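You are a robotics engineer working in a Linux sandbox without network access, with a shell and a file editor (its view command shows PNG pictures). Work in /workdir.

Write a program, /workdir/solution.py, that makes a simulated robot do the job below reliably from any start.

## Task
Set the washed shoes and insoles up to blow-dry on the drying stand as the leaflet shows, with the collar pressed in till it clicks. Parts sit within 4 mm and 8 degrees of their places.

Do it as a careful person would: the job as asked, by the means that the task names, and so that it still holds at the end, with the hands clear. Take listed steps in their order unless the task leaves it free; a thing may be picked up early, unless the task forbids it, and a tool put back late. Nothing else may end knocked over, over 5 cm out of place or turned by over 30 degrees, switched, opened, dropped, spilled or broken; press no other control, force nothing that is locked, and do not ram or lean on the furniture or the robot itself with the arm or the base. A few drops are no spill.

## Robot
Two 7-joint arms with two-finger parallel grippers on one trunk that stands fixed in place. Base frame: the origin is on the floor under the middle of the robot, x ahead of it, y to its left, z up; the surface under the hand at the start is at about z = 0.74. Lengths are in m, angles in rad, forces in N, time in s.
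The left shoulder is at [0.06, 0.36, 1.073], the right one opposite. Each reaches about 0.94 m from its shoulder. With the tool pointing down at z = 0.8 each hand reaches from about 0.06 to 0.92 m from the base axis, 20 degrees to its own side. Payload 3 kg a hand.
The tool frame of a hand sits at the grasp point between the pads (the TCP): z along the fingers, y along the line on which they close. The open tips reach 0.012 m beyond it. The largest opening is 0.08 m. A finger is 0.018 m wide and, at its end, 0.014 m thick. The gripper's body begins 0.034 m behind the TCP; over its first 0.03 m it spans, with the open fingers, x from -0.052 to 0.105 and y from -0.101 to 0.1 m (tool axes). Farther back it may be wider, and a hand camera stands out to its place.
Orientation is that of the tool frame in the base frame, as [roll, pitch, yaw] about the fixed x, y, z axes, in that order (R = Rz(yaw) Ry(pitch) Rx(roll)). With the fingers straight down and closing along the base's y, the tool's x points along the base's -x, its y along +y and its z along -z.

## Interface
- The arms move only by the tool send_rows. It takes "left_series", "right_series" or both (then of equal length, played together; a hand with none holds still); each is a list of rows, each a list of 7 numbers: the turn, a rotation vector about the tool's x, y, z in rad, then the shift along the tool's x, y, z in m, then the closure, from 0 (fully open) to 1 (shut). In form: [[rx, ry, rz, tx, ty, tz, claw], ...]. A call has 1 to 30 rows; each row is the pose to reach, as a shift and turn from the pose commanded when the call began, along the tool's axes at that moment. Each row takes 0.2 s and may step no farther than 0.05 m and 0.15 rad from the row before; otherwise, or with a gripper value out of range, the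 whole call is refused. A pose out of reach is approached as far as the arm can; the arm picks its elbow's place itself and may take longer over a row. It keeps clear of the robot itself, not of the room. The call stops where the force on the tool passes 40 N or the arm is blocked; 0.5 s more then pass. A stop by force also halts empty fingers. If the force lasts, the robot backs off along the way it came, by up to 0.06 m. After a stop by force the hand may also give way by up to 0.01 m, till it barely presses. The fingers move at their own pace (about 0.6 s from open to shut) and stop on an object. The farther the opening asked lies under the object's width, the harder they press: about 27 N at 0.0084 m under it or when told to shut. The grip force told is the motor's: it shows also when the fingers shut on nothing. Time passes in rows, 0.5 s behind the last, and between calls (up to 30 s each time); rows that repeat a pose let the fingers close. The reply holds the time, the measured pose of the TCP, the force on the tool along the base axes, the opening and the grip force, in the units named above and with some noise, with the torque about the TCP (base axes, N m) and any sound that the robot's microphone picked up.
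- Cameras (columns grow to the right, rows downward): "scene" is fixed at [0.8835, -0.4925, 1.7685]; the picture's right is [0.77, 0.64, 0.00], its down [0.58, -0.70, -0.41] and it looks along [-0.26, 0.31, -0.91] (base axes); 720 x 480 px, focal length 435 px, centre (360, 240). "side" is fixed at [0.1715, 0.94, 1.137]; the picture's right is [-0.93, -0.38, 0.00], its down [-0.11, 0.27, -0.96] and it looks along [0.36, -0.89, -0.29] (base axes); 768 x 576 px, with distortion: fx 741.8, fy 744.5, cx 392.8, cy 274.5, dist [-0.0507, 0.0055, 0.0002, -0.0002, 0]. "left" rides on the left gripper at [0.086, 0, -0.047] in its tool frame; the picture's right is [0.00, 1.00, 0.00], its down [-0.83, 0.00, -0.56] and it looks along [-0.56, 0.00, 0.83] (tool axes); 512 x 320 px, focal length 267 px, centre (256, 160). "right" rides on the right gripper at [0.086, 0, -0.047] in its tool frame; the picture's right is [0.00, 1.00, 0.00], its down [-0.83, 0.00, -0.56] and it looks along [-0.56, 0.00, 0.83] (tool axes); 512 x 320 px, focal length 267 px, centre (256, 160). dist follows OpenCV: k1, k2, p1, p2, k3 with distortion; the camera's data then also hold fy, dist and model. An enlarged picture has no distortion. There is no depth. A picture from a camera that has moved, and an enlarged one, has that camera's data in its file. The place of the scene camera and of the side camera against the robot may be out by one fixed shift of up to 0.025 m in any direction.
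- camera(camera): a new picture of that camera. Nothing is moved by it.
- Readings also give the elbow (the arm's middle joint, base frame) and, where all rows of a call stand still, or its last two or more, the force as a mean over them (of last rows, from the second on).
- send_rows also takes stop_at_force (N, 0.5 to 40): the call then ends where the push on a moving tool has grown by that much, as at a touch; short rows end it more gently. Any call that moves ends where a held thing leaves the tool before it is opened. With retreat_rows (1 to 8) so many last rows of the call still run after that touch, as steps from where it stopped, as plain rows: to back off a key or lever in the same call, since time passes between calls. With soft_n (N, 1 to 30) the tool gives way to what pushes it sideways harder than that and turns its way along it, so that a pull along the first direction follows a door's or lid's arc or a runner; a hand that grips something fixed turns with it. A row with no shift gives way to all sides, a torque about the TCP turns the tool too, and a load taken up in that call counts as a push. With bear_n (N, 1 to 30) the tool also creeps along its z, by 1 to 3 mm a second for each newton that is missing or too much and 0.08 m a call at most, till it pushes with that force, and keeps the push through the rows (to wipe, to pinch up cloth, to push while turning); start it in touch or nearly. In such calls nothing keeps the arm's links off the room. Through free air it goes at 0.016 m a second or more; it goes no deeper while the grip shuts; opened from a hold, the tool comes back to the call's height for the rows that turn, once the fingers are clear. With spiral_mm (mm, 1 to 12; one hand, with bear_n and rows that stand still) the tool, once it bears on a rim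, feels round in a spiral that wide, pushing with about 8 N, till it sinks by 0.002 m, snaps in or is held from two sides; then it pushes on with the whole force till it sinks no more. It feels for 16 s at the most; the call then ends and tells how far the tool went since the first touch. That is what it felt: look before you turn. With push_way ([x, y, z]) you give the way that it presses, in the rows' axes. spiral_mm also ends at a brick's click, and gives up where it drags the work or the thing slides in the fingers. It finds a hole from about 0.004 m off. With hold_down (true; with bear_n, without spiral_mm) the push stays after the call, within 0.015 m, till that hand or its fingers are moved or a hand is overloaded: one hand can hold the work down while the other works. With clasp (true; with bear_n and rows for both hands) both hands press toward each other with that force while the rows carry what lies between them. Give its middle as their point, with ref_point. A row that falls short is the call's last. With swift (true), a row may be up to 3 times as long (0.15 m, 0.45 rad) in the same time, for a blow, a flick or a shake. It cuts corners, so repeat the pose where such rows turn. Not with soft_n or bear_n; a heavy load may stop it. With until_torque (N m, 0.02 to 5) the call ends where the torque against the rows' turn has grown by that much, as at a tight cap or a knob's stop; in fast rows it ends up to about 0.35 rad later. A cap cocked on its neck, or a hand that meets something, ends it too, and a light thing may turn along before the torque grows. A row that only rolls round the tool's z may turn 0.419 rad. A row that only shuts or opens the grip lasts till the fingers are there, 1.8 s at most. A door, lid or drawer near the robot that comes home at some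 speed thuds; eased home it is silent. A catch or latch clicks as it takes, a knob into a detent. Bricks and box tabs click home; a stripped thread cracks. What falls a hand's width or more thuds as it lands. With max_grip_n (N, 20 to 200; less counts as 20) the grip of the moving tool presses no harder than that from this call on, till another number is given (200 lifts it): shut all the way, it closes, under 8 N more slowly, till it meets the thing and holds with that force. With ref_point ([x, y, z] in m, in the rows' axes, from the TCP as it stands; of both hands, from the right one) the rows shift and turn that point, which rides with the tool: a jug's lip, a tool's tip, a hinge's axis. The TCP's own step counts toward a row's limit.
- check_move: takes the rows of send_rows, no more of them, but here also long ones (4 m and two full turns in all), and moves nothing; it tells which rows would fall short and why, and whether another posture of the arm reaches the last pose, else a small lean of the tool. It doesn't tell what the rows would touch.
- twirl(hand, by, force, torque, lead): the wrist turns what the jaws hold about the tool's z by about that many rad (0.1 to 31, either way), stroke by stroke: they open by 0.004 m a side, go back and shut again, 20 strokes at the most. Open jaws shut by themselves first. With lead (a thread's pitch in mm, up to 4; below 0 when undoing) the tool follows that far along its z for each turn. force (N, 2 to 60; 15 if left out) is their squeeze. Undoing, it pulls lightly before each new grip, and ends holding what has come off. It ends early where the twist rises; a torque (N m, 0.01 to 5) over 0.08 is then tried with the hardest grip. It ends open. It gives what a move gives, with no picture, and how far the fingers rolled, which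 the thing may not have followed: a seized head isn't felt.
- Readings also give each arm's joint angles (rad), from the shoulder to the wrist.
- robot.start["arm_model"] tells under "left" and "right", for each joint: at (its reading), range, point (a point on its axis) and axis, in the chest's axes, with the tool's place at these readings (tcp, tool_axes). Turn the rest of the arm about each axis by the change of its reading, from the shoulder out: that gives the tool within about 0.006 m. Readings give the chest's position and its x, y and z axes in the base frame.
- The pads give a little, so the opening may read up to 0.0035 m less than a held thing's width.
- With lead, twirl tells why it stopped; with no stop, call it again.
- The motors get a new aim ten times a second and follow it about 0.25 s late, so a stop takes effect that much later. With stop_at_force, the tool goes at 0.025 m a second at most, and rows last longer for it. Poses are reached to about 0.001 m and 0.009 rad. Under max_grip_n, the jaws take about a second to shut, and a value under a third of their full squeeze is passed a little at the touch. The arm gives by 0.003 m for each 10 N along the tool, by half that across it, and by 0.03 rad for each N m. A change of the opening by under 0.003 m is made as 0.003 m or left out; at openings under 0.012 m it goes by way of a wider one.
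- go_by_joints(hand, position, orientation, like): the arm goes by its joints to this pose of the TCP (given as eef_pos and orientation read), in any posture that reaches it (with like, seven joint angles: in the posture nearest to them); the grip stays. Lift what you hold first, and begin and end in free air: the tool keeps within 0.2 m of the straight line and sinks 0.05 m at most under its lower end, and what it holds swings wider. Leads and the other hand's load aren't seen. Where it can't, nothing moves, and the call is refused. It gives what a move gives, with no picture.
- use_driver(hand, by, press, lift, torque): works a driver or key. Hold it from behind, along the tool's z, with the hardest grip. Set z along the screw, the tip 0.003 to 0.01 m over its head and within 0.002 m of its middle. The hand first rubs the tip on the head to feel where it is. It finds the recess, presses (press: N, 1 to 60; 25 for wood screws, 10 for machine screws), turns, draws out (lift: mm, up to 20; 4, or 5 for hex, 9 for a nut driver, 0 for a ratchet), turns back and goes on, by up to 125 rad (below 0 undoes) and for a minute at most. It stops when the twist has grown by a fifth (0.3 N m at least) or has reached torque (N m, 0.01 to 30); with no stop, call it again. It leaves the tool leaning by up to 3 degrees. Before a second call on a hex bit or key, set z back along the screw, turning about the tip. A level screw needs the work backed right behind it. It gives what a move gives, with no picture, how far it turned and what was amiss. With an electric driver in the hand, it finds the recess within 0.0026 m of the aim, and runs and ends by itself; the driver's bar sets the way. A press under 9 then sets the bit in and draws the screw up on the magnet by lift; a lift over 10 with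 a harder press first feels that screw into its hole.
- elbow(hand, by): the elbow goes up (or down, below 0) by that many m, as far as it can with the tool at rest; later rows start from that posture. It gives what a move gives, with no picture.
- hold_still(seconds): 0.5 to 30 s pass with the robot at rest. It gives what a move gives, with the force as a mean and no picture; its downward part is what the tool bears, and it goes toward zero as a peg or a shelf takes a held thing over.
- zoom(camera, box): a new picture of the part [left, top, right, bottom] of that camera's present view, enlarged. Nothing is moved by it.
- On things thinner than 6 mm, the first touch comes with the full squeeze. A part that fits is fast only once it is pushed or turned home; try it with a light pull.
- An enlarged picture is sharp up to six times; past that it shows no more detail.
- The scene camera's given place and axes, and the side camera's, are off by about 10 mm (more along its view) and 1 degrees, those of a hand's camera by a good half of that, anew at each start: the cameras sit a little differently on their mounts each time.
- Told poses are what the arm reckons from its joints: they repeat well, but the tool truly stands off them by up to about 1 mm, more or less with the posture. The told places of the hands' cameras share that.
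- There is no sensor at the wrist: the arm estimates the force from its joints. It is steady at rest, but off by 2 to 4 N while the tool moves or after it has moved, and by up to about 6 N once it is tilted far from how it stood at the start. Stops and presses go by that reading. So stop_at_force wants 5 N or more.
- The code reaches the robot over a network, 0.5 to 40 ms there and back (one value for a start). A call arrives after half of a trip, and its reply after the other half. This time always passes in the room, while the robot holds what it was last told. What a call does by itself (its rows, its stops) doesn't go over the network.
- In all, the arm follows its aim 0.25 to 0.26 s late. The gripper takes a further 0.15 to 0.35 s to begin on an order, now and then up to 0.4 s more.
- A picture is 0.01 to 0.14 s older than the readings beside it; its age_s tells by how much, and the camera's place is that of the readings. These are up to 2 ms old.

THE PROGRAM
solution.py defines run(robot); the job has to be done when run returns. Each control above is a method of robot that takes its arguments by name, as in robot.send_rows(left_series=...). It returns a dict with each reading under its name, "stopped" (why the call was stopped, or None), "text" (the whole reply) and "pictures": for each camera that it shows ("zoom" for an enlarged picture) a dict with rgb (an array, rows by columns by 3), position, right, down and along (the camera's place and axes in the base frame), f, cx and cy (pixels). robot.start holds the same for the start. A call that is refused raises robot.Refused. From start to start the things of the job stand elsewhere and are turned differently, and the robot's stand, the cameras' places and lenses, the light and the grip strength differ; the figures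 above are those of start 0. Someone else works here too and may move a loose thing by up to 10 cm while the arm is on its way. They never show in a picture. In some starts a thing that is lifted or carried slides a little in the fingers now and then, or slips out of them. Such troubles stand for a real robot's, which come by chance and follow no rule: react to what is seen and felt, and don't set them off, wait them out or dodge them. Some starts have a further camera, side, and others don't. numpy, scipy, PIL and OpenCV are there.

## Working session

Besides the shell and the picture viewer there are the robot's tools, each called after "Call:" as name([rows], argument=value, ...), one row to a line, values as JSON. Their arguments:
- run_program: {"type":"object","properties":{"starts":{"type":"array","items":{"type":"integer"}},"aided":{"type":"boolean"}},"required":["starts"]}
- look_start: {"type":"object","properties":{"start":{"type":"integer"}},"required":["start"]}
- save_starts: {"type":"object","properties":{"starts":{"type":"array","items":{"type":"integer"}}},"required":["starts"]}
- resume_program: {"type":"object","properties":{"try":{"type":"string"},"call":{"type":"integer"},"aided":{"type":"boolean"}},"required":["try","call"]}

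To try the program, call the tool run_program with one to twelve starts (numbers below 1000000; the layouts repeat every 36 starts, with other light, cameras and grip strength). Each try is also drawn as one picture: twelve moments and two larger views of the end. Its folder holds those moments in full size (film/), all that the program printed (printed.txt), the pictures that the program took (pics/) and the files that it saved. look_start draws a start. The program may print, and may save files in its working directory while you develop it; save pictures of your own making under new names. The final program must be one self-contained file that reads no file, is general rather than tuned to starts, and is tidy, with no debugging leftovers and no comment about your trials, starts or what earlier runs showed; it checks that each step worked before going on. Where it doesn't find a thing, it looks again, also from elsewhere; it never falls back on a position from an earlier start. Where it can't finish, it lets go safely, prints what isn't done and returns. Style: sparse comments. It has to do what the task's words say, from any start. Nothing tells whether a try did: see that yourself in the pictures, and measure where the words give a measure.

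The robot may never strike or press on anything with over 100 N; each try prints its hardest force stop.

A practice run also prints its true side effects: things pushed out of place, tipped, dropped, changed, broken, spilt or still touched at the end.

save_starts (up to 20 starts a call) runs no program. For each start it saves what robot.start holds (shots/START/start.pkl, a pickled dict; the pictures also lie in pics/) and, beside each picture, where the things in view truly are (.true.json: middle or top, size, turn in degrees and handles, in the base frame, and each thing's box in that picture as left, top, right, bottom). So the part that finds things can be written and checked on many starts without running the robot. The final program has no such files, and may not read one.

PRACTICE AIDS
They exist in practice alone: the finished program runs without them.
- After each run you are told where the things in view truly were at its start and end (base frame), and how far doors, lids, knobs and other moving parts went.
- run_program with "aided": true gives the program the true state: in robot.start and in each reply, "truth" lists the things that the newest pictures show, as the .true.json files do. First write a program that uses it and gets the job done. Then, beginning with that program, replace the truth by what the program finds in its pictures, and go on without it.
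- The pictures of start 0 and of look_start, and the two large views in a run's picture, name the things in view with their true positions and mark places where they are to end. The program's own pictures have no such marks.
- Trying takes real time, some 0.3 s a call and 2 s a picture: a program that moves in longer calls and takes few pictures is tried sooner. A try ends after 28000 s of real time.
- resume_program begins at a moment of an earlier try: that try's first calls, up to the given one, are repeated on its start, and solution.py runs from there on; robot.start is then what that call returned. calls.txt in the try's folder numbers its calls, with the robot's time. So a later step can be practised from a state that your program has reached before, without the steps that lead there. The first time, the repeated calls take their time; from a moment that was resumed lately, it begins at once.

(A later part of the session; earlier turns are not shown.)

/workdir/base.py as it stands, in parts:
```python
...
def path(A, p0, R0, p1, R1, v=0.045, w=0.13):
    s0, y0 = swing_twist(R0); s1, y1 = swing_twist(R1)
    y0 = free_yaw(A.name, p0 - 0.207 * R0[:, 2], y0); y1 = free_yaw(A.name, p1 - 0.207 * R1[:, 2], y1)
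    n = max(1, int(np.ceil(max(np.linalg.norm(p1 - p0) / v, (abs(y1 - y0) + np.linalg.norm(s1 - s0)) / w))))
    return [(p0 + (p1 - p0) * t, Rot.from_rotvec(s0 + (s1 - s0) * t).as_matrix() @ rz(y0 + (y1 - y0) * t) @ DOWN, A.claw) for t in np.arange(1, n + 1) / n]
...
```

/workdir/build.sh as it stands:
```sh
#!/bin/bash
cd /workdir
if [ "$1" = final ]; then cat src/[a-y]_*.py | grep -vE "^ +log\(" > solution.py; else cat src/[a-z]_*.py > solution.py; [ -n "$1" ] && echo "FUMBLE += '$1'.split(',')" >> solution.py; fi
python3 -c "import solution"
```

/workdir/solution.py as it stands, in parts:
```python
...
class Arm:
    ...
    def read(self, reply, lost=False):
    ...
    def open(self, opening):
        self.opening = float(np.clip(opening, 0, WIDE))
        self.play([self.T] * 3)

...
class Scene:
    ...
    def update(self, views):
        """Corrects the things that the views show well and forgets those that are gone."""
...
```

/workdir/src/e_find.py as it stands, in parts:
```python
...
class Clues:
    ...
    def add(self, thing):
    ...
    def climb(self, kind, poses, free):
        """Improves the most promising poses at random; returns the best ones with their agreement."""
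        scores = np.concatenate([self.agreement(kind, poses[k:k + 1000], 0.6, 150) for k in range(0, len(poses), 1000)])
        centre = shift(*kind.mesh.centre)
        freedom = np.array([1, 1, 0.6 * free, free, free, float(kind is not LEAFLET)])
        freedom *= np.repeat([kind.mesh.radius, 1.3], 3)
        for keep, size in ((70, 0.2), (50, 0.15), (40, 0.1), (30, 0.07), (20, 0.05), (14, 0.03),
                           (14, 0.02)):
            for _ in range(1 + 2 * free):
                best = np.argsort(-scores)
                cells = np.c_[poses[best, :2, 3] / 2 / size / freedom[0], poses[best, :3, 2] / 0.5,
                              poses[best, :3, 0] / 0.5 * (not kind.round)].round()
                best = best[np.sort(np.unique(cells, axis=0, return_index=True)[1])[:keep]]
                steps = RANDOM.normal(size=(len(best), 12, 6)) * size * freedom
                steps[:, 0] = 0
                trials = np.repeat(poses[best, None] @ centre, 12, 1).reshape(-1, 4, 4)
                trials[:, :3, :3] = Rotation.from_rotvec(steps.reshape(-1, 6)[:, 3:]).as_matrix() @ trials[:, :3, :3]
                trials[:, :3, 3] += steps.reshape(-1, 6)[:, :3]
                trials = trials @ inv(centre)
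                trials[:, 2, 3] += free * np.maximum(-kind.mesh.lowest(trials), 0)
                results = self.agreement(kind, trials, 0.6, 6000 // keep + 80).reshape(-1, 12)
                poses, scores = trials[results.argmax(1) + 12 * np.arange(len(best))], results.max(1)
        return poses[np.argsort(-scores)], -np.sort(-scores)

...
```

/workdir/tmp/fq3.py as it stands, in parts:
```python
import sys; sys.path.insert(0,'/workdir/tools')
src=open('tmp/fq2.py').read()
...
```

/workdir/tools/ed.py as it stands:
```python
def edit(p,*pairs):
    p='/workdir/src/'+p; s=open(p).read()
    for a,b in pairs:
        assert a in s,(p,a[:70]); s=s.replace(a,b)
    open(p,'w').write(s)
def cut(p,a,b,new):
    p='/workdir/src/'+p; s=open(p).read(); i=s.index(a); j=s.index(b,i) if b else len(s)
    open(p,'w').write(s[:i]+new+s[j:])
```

```bash
cd /workdir; cat src/c_vision.py; sed -n 126,302p src/a_geometry.py
```

```text
# ---------------------------------------------------------------- seeing

FINGER = Mesh(([[(x * wide, y, z) for x, y in ((-1, near), (1, near), (1, far), (-1, far))]
                for z, wide, near, far in ((-34, 11, 1, 28), (-22, 11, 1, 26), (-7, 10, -0.6, 16), (13, 10, -0.6, 15),
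                                           (13, 0, 7, 7))], 'k'))
SLIDING = np.array([30, 30, 0, 0, 0, 0.5])
LOOSE = np.array([10, 10, 10, 0.2, 0.2, 0.2])
NARROWING = (6, 4, 2.5, 1.5, 1, 1)


def first(pair):
    return pair[0]


def sample(image, pixels):
    return cv2.remap(image, (pixels - 0.5).astype(np.float32), None, cv2.INTER_LINEAR, borderMode=cv2.BORDER_REPLICATE)


class View:
    def __init__(self, arm, picture):
        self.arm, self.rgb = arm, picture['rgb']
        self.tool, self.colours = arm.T, None
        self.f, self.centre = picture['f'], np.array([picture['cx'], picture['cy']])
        self.size = np.array(self.rgb.shape[1::-1])
        self.smooth = cv2.GaussianBlur(np.sqrt(self.rgb.astype(np.float32) + 6), (0, 0), 0.8)
        self.hands = [(FINGER, arm.T @ turn(z=z) @ shift(y=arm.gap / 2)) for z in (0, 180)]
        self.hands.append((hand_mesh(round(arm.partner.gap)), arm.partner.T))

    @property
    def T(self):
        return self.tool @ self.arm.mount @ CAMERA

    def project(self, points):
        """Pixels of the points, and whether each is in the picture."""
        local = apply(inv(self.T), points)
        pixels = local[..., :2] / np.maximum(local[..., 2:], 1) * self.f + self.centre
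        return pixels, (local[..., 2] > 20) & (pixels > 2).all(-1) & (pixels < self.size - 2).all(-1)

    def sees(self, points, things):
        """Which points are in the picture and hidden neither by the things nor by the hands."""
        seen = self.project(points)[1]
        eye = self.T[:3, 3]
        for mesh, T in self.hands + [(thing.mesh, thing.T) for thing in things]:
            near = seen & (length(np.cross(unit(points - eye), apply(T, mesh.centre) - eye)) < mesh.radius)
            if near.any():
                back = inv(T)
                seen[near] = ~mesh.hides(apply(back, eye), apply(back, points[near]))
        return seen

    def outline(self, thing, others):
        """Visible points on the thing's edges, and the directions across these edges in the picture."""
        mesh = thing.mesh
        facing = dot(apply(inv(thing.T), self.T[:3, 3]) - mesh.middles, mesh.normals) > 0
        a, b = facing[mesh.edges[:, 2:].T]
        ends = apply(thing.T, mesh.vertices)[mesh.edges[(a != b) | (a & mesh.sharp), :2]]
        ends = ends[(apply(inv(self.T), ends)[..., 2] > 10).all(1)]
        if not len(ends):
            return np.zeros((0, 3)), np.zeros((0, 2))
        along = np.diff(self.project(ends)[0], axis=1)[:, 0]
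        sizes = length(along) + 1e-6
        total = np.cumsum(sizes)
        marks = np.arange(0, total[-1], max(3, total[-1] / 1200))
        k = np.searchsorted(total, marks)
        points = ends[k, 1] + (ends[k, 0] - ends[k, 1]) * ((total[k] - marks) / sizes[k])[:, None]
        seen = self.sees(points, [thing, *others])
        return points[seen], unit(along[k[seen], ::-1] * (1, -1))

    def edge_offsets(self, pixels, across, reach):
        """How far the nearest edge lies across each pixel, and how distinct it is (0 to 1)."""
        steps = np.arange(-np.ceil(reach) - 2, np.ceil(reach) + 2.1, 0.5)
        profile = sample(self.smooth, pixels[:, None] + across[:, None] * steps[:, None])
        slope = length(profile[:, 2:] - profile[:, :-2])
        before, here, after, steps = slope[:, :-2], slope[:, 1:-1], slope[:, 2:], steps[2:-2]
        merit = np.sqrt(here) * (here >= after) * (here > before) * np.exp(-0.5 * (steps / (0.6 * reach)) ** 2)
        best = np.arange(len(pixels)), merit.argmax(1)
        before, here, after = before[best], here[best], after[best]
        offsets = steps[best[1]] + 0.5 * np.clip(0.5 * (before - after) / (before - 2 * here + after - 1e-6), -1, 1)
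        return offsets, np.minimum(here / 0.8, 1) * (merit[best] > 0) * (here > 0.2)

    def edge_terms(self, thing, others, reach, frame):
        """Least-squares terms that pull the model onto the edges within reach (mm), and the counts of hits and tries.

        The unknowns are the thing's twist in the frame and the turn of the camera about the fingers.
        """
        points, across = self.outline(thing, others)
        if len(points) < 8:
            return np.zeros((9, 10)), np.zeros(2)
        local = apply(inv(self.T), points)
        scale = self.f / np.median(local[:, 2])
        width = max(reach * scale, 2)
        offsets, weights = self.edge_offsets(self.project(points)[0], across, width)
        hits = ((abs(offsets) < max(1.2, 0.8 * scale)) * np.minimum(2 * weights, 1)).sum()
        gain = np.c_[across, -dot(across, local[:, :2]) / local[:, 2]] * self.f / local[:, 2:]
        gain = gain @ self.T[:3, :3].T
        rows = np.hstack([gain @ frame[:3, :3], np.cross(points - frame[:3, 3], gain) @ frame[:3, :3],
                          np.cross(gain, points - self.tool[:3, 3]) @ self.tool[:3, :3]])
        weights = weights / (1 + (offsets / (0.4 * width)) ** 2) / (0.25 + (0.3 * scale) ** 2)
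        weights *= min(0.3, 60 / len(points))
        return rows.T * weights @ np.c_[rows, offsets], np.array([hits, len(points)])


def fit(thing, views, others, reaches, spread, frame=None):
    """Moves the thing's model onto the edges in the views and returns the share of its outline that is found.

    spread tells how far it may shift and turn along the axes of frame; reaches are the search widths in mm.
    """
    lying = frame is None and thing.mesh.lowest(thing.T) < 3
    frame = thing.level if frame is None else frame
    stiffness, total = (np.array(spread) + 1e-6) ** -2.0, np.zeros(6)
    for reach in reaches:
        terms, (hits, tries) = map(sum, zip(*[view.edge_terms(thing, others, reach, frame) for view in views]))
        if lying:
            foot = min(apply(thing.T, thing.mesh.hull), key=lambda point: point[2])
            row = np.r_[UP, np.cross(foot - frame[:3, 3], UP) @ frame[:3, :3], 0, 0, 0, -foot[2]]
            terms += 25 * np.outer(row[:9], row)
        step = np.linalg.solve(terms[:6, :6] + np.diag(stiffness), terms[:6, 9] - stiffness * total)
        total += step
        thing.T = frame @ twist(step) @ inv(frame) @ thing.T
    return hits / max(tries, 20)


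def best_fit(thing, views, others, starts, spread, frame=None, enough=1):
    """Fits from each start in turn till one does well enough, keeps the best pose and returns its share.

    Poses are compared by the length of outline that bears them out, so that none wins by hiding a part.
    """
    fits = []
    for thing.T in starts:
        share = fit(thing, views, others, NARROWING, spread, frame)
        shown = sum(len(view.outline(thing, others)[0]) for view in views)
        fits.append(((share - 0.45 - 0.025 * bool(fits)) * shown ** 0.7, share, thing.T))
        if share > enough:
            break
    _, share, thing.T = max(fits, key=first)
    return share


def locate_fingers(arm, views):
    """Shifts the camera on its mount until the dark pads of the open hand lie where the views show them."""
    view = next(view for view in views if view.arm is arm)
    light = np.mean([view.smooth.sum(2) for view in views if view.arm is arm], 0)
    rim = np.vstack([np.linspace((9, 49.4, 7.6), (9.1, 49.4, -3.4), 8), np.linspace((9, 43, 9.4), (9, 48, 9.4), 8)])
    outward = np.repeat([(0, 1, 0), (0, 0, 1.4)], 8, 0)
    rim, outward = (np.vstack([half, half * (1, -1, 1)]) for half in (rim, outward))
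    for step, count in ((1.4, 15), (0.4, 6), (0.1, 6)):
        shifts = np.array(list(itertools.product(np.arange(-count, count + 1) * step, repeat=3)))
        contrast = 0
        for side in (1, -1):
            points = apply(view.tool, rim + side * max(step, 0.35) * outward - shifts[:, None])
            pixels = view.project(points)[0]
            contrast += side * sample(light, pixels).sum(1)
        arm.mount = shift(*shifts[contrast.argmax()]) @ arm.mount


def calibrate(arms, things, views, reaches):
    """Corrects the turn of the hands' cameras about the fingers together with the poses of the things."""
    stiffness = (np.concatenate([t.spread for t in things] + [[0.015] * 3] * len(arms)) + 1e-6) ** -2.0
    total = np.zeros(len(stiffness))
    for reach in reaches:
        normal, pull = np.diag(stiffness), -stiffness * total
        for (k, thing), view in itertools.product(enumerate(things), views):
            terms = view.edge_terms(thing, [t for t in things if t is not thing], reach, thing.level)[0]
            unknowns = np.r_[6 * k + np.arange(6), 6 * len(things) + 3 * arms.index(view.arm) + np.arange(3)]
            normal[np.ix_(unknowns, unknowns)] += terms[:, :9] * thing.kind.trust
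            pull[unknowns] += terms[:, 9] * thing.kind.trust
        steps = np.linalg.solve(normal, pull)
        total += steps
        for thing, step in zip(things, steps[:6 * len(things)].reshape(-1, 6)):
            thing.T = thing.level @ twist(step) @ inv(thing.level) @ thing.T
        for arm, step in zip(arms, steps[6 * len(things):].reshape(-1, 3)):
            arm.mount = twist(np.r_[0, 0, 0, step]) @ arm.mount
        self.vertices, quads, edges = np.vstack(vertices), np.vstack(quads), np.vstack(edges)
        self.colours = np.concatenate(colours)
        corners = self.vertices[quads]
        across = np.cross(corners[:, 2] - corners[:, 0], corners[:, 3] - corners[:, 1])
        self.middles, self.normals = corners.mean(1), unit(across)
        self.edges = edges[length(self.vertices[edges[:, 0]] - self.vertices[edges[:, 1]]) > 1e-3]
        a, b = self.edges[:, 2:].T
        self.sharp = (a == b) | (self.colours[a] != self.colours[b])
        self.sharp |= dot(self.normals[a], self.normals[b]) < crease
        triangles = np.vstack([corners[:, :3], corners[:, [0, 2, 3]]])
        areas = length(np.cross(triangles[:, 1] - triangles[:, 0], triangles[:, 2] - triangles[:, 0])) / 2
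        self.triangles = triangles[areas > 1e-4]
        self.area = areas.sum()
        low, high = self.vertices.min(0), self.vertices.max(0)
        self.centre, self.radius = (low + high) / 2, length(high - low) / 2
        hull = ConvexHull(self.vertices)
        self.hull, self.sides = self.vertices[hull.vertices], hull.equations[:, :3]
        a, b, c = self.vertices[hull.simplices.T]
        self.side_shares = length(np.cross(b - a, c - a)) / length(np.cross(b - a, c - a)).sum()

        random = np.random.default_rng(0)
        pick = random.choice(len(areas), int(self.area / 5), p=areas / self.area)
        self.spots = np.einsum('ni,nij->nj', random.dirichlet([1, 1, 1], len(pick)), triangles[pick])
        self.spot_quads = pick % len(quads)
        ends = self.vertices[self.edges[self.sharp, :2]]
        rims = [np.linspace(a, b, int(length(b - a) / 3) + 2) for a, b in ends]
        points = np.vstack([*rims, self.spots])
        self.cloud = points[np.unique(points // 3.5, axis=0, return_index=True)[1]]

    def lowest(self, poses):
        return (poses[..., 2, :3] @ self.hull.T).min(-1) + poses[..., 2, 3]

    def marks(self, cue):
        """Spots on the outside, with their normals and colour letters; the cue colour gets more than its share."""
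        pick = np.arange(480)
        pick[::7] = np.resize(np.flatnonzero(self.colours[self.spot_quads] == cue)[::-1], len(pick[::7]))
        spots, quads = self.spots[pick], self.spot_quads[pick]
        bare = [not self.hides(spot + 200 * normal, [spot - 1.1 * normal])[0]
                for spot, normal in zip(spots, self.normals[quads])]
        return spots[bare].astype(np.float32), self.normals[quads[bare]].astype(np.float32), self.colours[quads[bare]]

    def hides(self, eye, points):
        """Which of the points lie behind this mesh as seen from the eye."""
        P = self.triangles - eye
        A = np.cross(P[:, [1, 2, 0]], P[:, [2, 0, 1]])
        volume = dot(A[:, 0], P[:, 0])
        facing = volume < -1e-5
        A = (A[facing] / volume[facing, None, None]).astype(np.float32)
        rays = (points - eye).astype(np.float32)
        a, b, c = (A[:, k] @ rays.T for k in range(3))
        return ((np.minimum(np.minimum(a, b), c) > 0) & (a + b + c > 1 + 1.2 / length(rays))).any(0)


def lathe(profile, letters, x=0, y=0, sides=24):
    a = np.arange(sides) * 2 * np.pi / sides
    ring = np.c_[np.cos(a), np.sin(a), 0 * a] * 2 / (1 + np.cos(np.pi / sides))
    return [r * ring + (x, y, z) for r, z in profile], letters


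def prism(outline, heights, letters):
    outline = np.asarray(outline, float)
    middle = 0 * outline + outline.mean(0)
    rings = [(middle, heights[0]), *[(outline, z) for z in heights], (middle, heights[-1])]
    return [np.c_[ring, np.full(len(ring), z)] for ring, z in rings], letters


def block(x, y, half_x, half_y, heights, letters):
    return prism(np.array([[-1, -1], [1, -1], [1, 1], [-1, 1]]) * (half_x, half_y) + (x, y), heights, letters)


def moved(loft, T):
    return apply(T, loft[0]), loft[1]


def mirrored(half, count=32):
    """A smooth closed curve through the points of its half at y >= 0."""
    half = np.array(half, float)
    ring = np.vstack([half, half[-2::-1] * (1, -1, 1)])
    return CubicSpline(np.linspace(0, 1, len(ring)), ring, bc_type='periodic')(np.arange(count) / count)


def slot(y, floor, clips, posts, letter):
    walls = [block(x, y + side * 5, 12, 1.65, (floor, floor + 20.2), letter) for x in clips for side in (-1, 1)]
    return walls + [block(x, y, 1.6, 6, (floor, floor + 30), letter) for x in posts]


def stand_mesh():
    a = np.arange(9) * np.pi / 8
    widths = (0, 19.1, 28, 28.8, 30.7, 36.3, 32.2, 18.6, 0)
    sole = mirrored(np.c_[0 * a, widths, 0 * a], 48)
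    sole[:, 0] = 93.75 * np.cos(np.arange(48) * np.pi / 24)
    corners = np.array([(168, -70, 0), (168, 70, 0), (48, 70, 0), (48, -70, 0), (168, -70, 0)])
    box = np.roll(np.vstack([np.linspace(a, b, 6, endpoint=False) for a, b in zip(corners, corners[1:])]), -3, 0)
    well = lathe([(23, 42), (23, 18.1), (0, 18.1)], '', 132)[0]
    parts = [block(0, 0, 170, 115, (0, 12), 'w'), ([box + z * UP for z in (12, 18, 42)] + well, 'kttkk'),
             block(-164, 0, 1.5, 80.5, (12, 33), 'w')]
    parts += [block(-55.4, y, 84.9, 1.7, (12, 17), 'w') for y in (-88, 0, 88)]
    for side in (-1, 1):
        parts.append(lathe([(10.25, 42.05), (0, 42.05)], 'k', 68, side * 44))
        parts.append(([k * sole + (-62.25, side * 44.3, 12.3) for k in (1, 0)], 'f'))
        parts += slot(side * 102.4, 12, (-15.3, -110.6), (30.9, -151.8), 'w')
    return Mesh(*parts)


def shoe_mesh():
    rings = [mirrored(np.transpose(ring)) for ring in (
        ((89.9, 83, 64.1, 34.9, 5.1, -34.9, -63.3, -82.1, -89.1),
         (0, 18.1, 27.8, 28.1, 28.6, 31, 27.1, 14.2, 0), (0, 0, 0, 0, 0, 0, 0.5, 4, 6.5)),
        ((93.6, 85.7, 65.2, 35.1, 4.6, -35.8, -64, -83.9, -92.7),
         (0, 20.4, 29.6, 30, 29.9, 34, 28.7, 13.7, 0), (7.9, 7.6, 6.6, 8.4, 8.5, 9.6, 11.1, 16, 19.2)),
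        ((87.9, 81.1, 63.9, 35.5, 2.2, -34, -64.6, -84.1, -90.2),
         (0, 16.4, 24.4, 25, 25.9, 31.4, 27.5, 15.2, 0), (22.6, 22.8, 23.4, 22, 19.7, 17.7, 18, 21.6, 24.3)),
        ((88.5, 82.2, 64.3, 38.7, 11.5, -30.1, -58.7, -80, -83.4),
         (0, 16.8, 23.9, 25.1, 25.8, 28.8, 27.2, 13.2, 0), (38.6, 35.5, 36.1, 35, 37.1, 30.9, 26.2, 30.1, 26.7)),
        ((82.2, 76.1, 62.9, 39.4, 16.3, -4.8, -32, -45.8, -49.8),
         (0, 12.7, 19.9, 22.1, 23.3, 21.5, 17.7, 9.8, 0), (61.7, 63.3, 54.3, 49.9, 60.1, 51.9, 38.3, 36, 35)),
        ((79.9, 73.6, 62.3, 33.8, 16.8, -3.3, -29.9, -38.1, -41.9),
         (0, 11.5, 18.9, 18.7, 22.5, 19.6, 14.7, 8.4, 0), (66.3, 66, 58.2, 56.3, 67.1, 59, 45.4, 41.6, 41.8)))]
    mesh = Mesh(([np.zeros((32, 3)), *rings, np.tile((10, 0, 48), (32, 1))], 'wwwgggg'), crease=-2)
    ring, x = np.arange(len(mesh.colours)) // 32, mesh.middles[:, 0]
    mesh.colours[(ring >= 3) & (x > 62)] = 'y'
    mesh.colours[(ring >= 3) & (x < -68) | (ring >= 5)] = 'k'
    return mesh


def insole_mesh():
    outline = [(-79.9, 9.2), (-69.1, 1.3), (-55, 0), (30, 0), (44.8, 3.6), (59.4, 10.9), (70.9, 22), (78.5, 33.7),
               (82.7, 43), (78.2, 54.1), (68.1, 60.5), (56, 62.5), (39.9, 60.7), (22, 55.9), (-1.7, 44.1),
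               (-28, 41.1), (-52, 41.2), (-68, 38), (-80.5, 28.3), (-83, 18)]
    return Mesh(moved(prism(outline, (-1.95, 1.95), 'n'), turn(x=90)))


def joiner_mesh():
    return Mesh(lathe([(0, 0), (9, 0), (10, 1), (10, 24), (14.5, 24), (14.5, 38), (10, 38), (10, 61), (9.2, 62),
                       (7.7, 62), (0, 62)], 'wwwwwwwwwk'))


def spout_mesh():
    arc = np.linspace(0, np.pi / 2, 6)
    way = [(37.5, 26, 0, 11), *[(28.1 + 9.4 * np.cos(a), 36.6 + 9.4 * np.sin(a), a, 11) for a in arc],
           *[(-31.2 - 9.4 * np.sin(a), 36.6 + 9.4 * np.cos(a), a + np.pi / 2, 11) for a in arc],
           (-40.6, 19, np.pi, 11), (-40.6, 0, np.pi, 8.4), (-40.6, 0, np.pi, 0)]
    tube = [apply(shift(x, 0, z) @ turn(y=-np.degrees(a)), lathe([(r, 0)], '', sides=20)[0][0]) for x, z, a, r in way]
    return Mesh(lathe([(0, 0), (14, 0), (14, 26), (0, 26)], 'wwb', 37.5), (tube, 'b'))


def cartridge_mesh():
    holes = [lathe([(2.35, 6.05), (0, 6.05)], 'k', 16.6 * np.cos(a), 16.6 * np.sin(a), 8)
             for a in np.arange(12) * np.pi / 6]
    return Mesh(lathe([(0, 0), (22.1, 0), (22.1, 6), (0, 6)], 'l'), block(0, 0, 9.8, 2.9, (6, 22.5), 'l'), *holes)


def collar_mesh():
    return Mesh(lathe([(16, 0), (22.4, 0), (22.4, 8), (28, 8), (28, 40), (20.3, 40), (20.3, 12), (16, 12), (16, 0)],
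                      'o'))


def dryer_mesh():
    barrel = lathe([(0, 0), (20, 0), (20, 30), (20.6, 30.5), (25.6, 62), (27.8, 90), (28.2, 111.8), (26, 126),
                    (19.4, 135.5), (10, 138.1), (0, 139.3)], 'mmmwwwpppp')
    handle = lathe([(13.45, 20), (13.45, 63.5), (17.25, 63.5), (17.25, 101), (13.45, 101), (13.45, 112.7),
                    (0, 112.7)], 'pcccpp', sides=16)
    return Mesh(barrel, moved(handle, shift(z=92.35) @ turn(y=86.25)), block(43, 0, 7, 4, (108, 112), 'w'))


def rack_mesh():
    return Mesh(block(0, 0, 100, 32, (0, 10), 'd'),
                *[part for y in (-20, 20) for part in slot(y, 10, (-50.2, 45.2), (-91.4, 91.4), 'd')])


def holder_mesh():
    return Mesh(block(0, 0, 45, 45, (0, 36), 'd'), lathe([(20.6, 36.05), (0, 36.05)], 'h'))


def leaflet_mesh():
    return Mesh(moved(block(0, 150, 210, 150, (-1, 0), 'c'), shift(0, -95.5, 2) @ turn(x=61.3)),
                moved(block(0, 134, 210, 134, (0, 1), 'c'), shift(0, 96.5, 0) @ turn(x=100.3)))
```

```bash
cd /workdir; cat > tmp/e1.py <<'EOF'
import sys,re; sys.path.insert(0,'/workdir/tools')
from ed import *
edit('e_find.py',('''(14, 0.03),
                           (14, 0.02)):''','''(14, 0.03), (14, 0.02)):'''))
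EOF
python3 tmp/e1.py; ./build.sh final; cat > tools/unused.py <<'EOF'
import ast,collections,re
s=open('/workdir/solution.py').read(); t=ast.parse(s)
loads=collections.Counter(); defs=set()
for n in ast.walk(t):
    if isinstance(n,ast.Name): (loads.update([n.id]) if isinstance(n.ctx,ast.Load) else defs.add(n.id))
    elif isinstance(n,ast.Attribute): (loads.update([n.attr]) if isinstance(n.ctx,ast.Load) else defs.add(n.attr))
    elif isinstance(n,(ast.FunctionDef,ast.ClassDef)): defs.add(n.name)
    elif isinstance(n,ast.alias): defs.add(n.asname or n.name)
    elif isinstance(n,ast.arg): defs.add(n.arg)
print('unused',sorted(d for d in defs if not loads[d]))
import builtins
names={n.id for n in ast.walk(t) if isinstance(n,ast.Name)}|set()
hand={n.name for n in ast.walk(t) if isinstance(n,ast.ExceptHandler)}
print('undefined',[n for n in names if n not in defs and n not in hand and not hasattr(builtins,n)])
for f in ast.walk(t):
    if isinstance(f,ast.FunctionDef):
        st={n.id for n in ast.walk(f) if isinstance(n,ast.Name) and isinstance(n.ctx,ast.Store)}|{a.arg for a in f.args.args}
        ld={n.id for n in ast.walk(f) if isinstance(n,ast.Name) and isinstance(n.ctx,ast.Load)}
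        if st-ld-{'_','self'}: print(f.name,st-ld-{'_','self'})
EOF
python3 tools/unused.py; awk 'length>120{print FNR": "length}' solution.py; ./build.sh
```

```text
unused ['_', 'run']
undefined []
```

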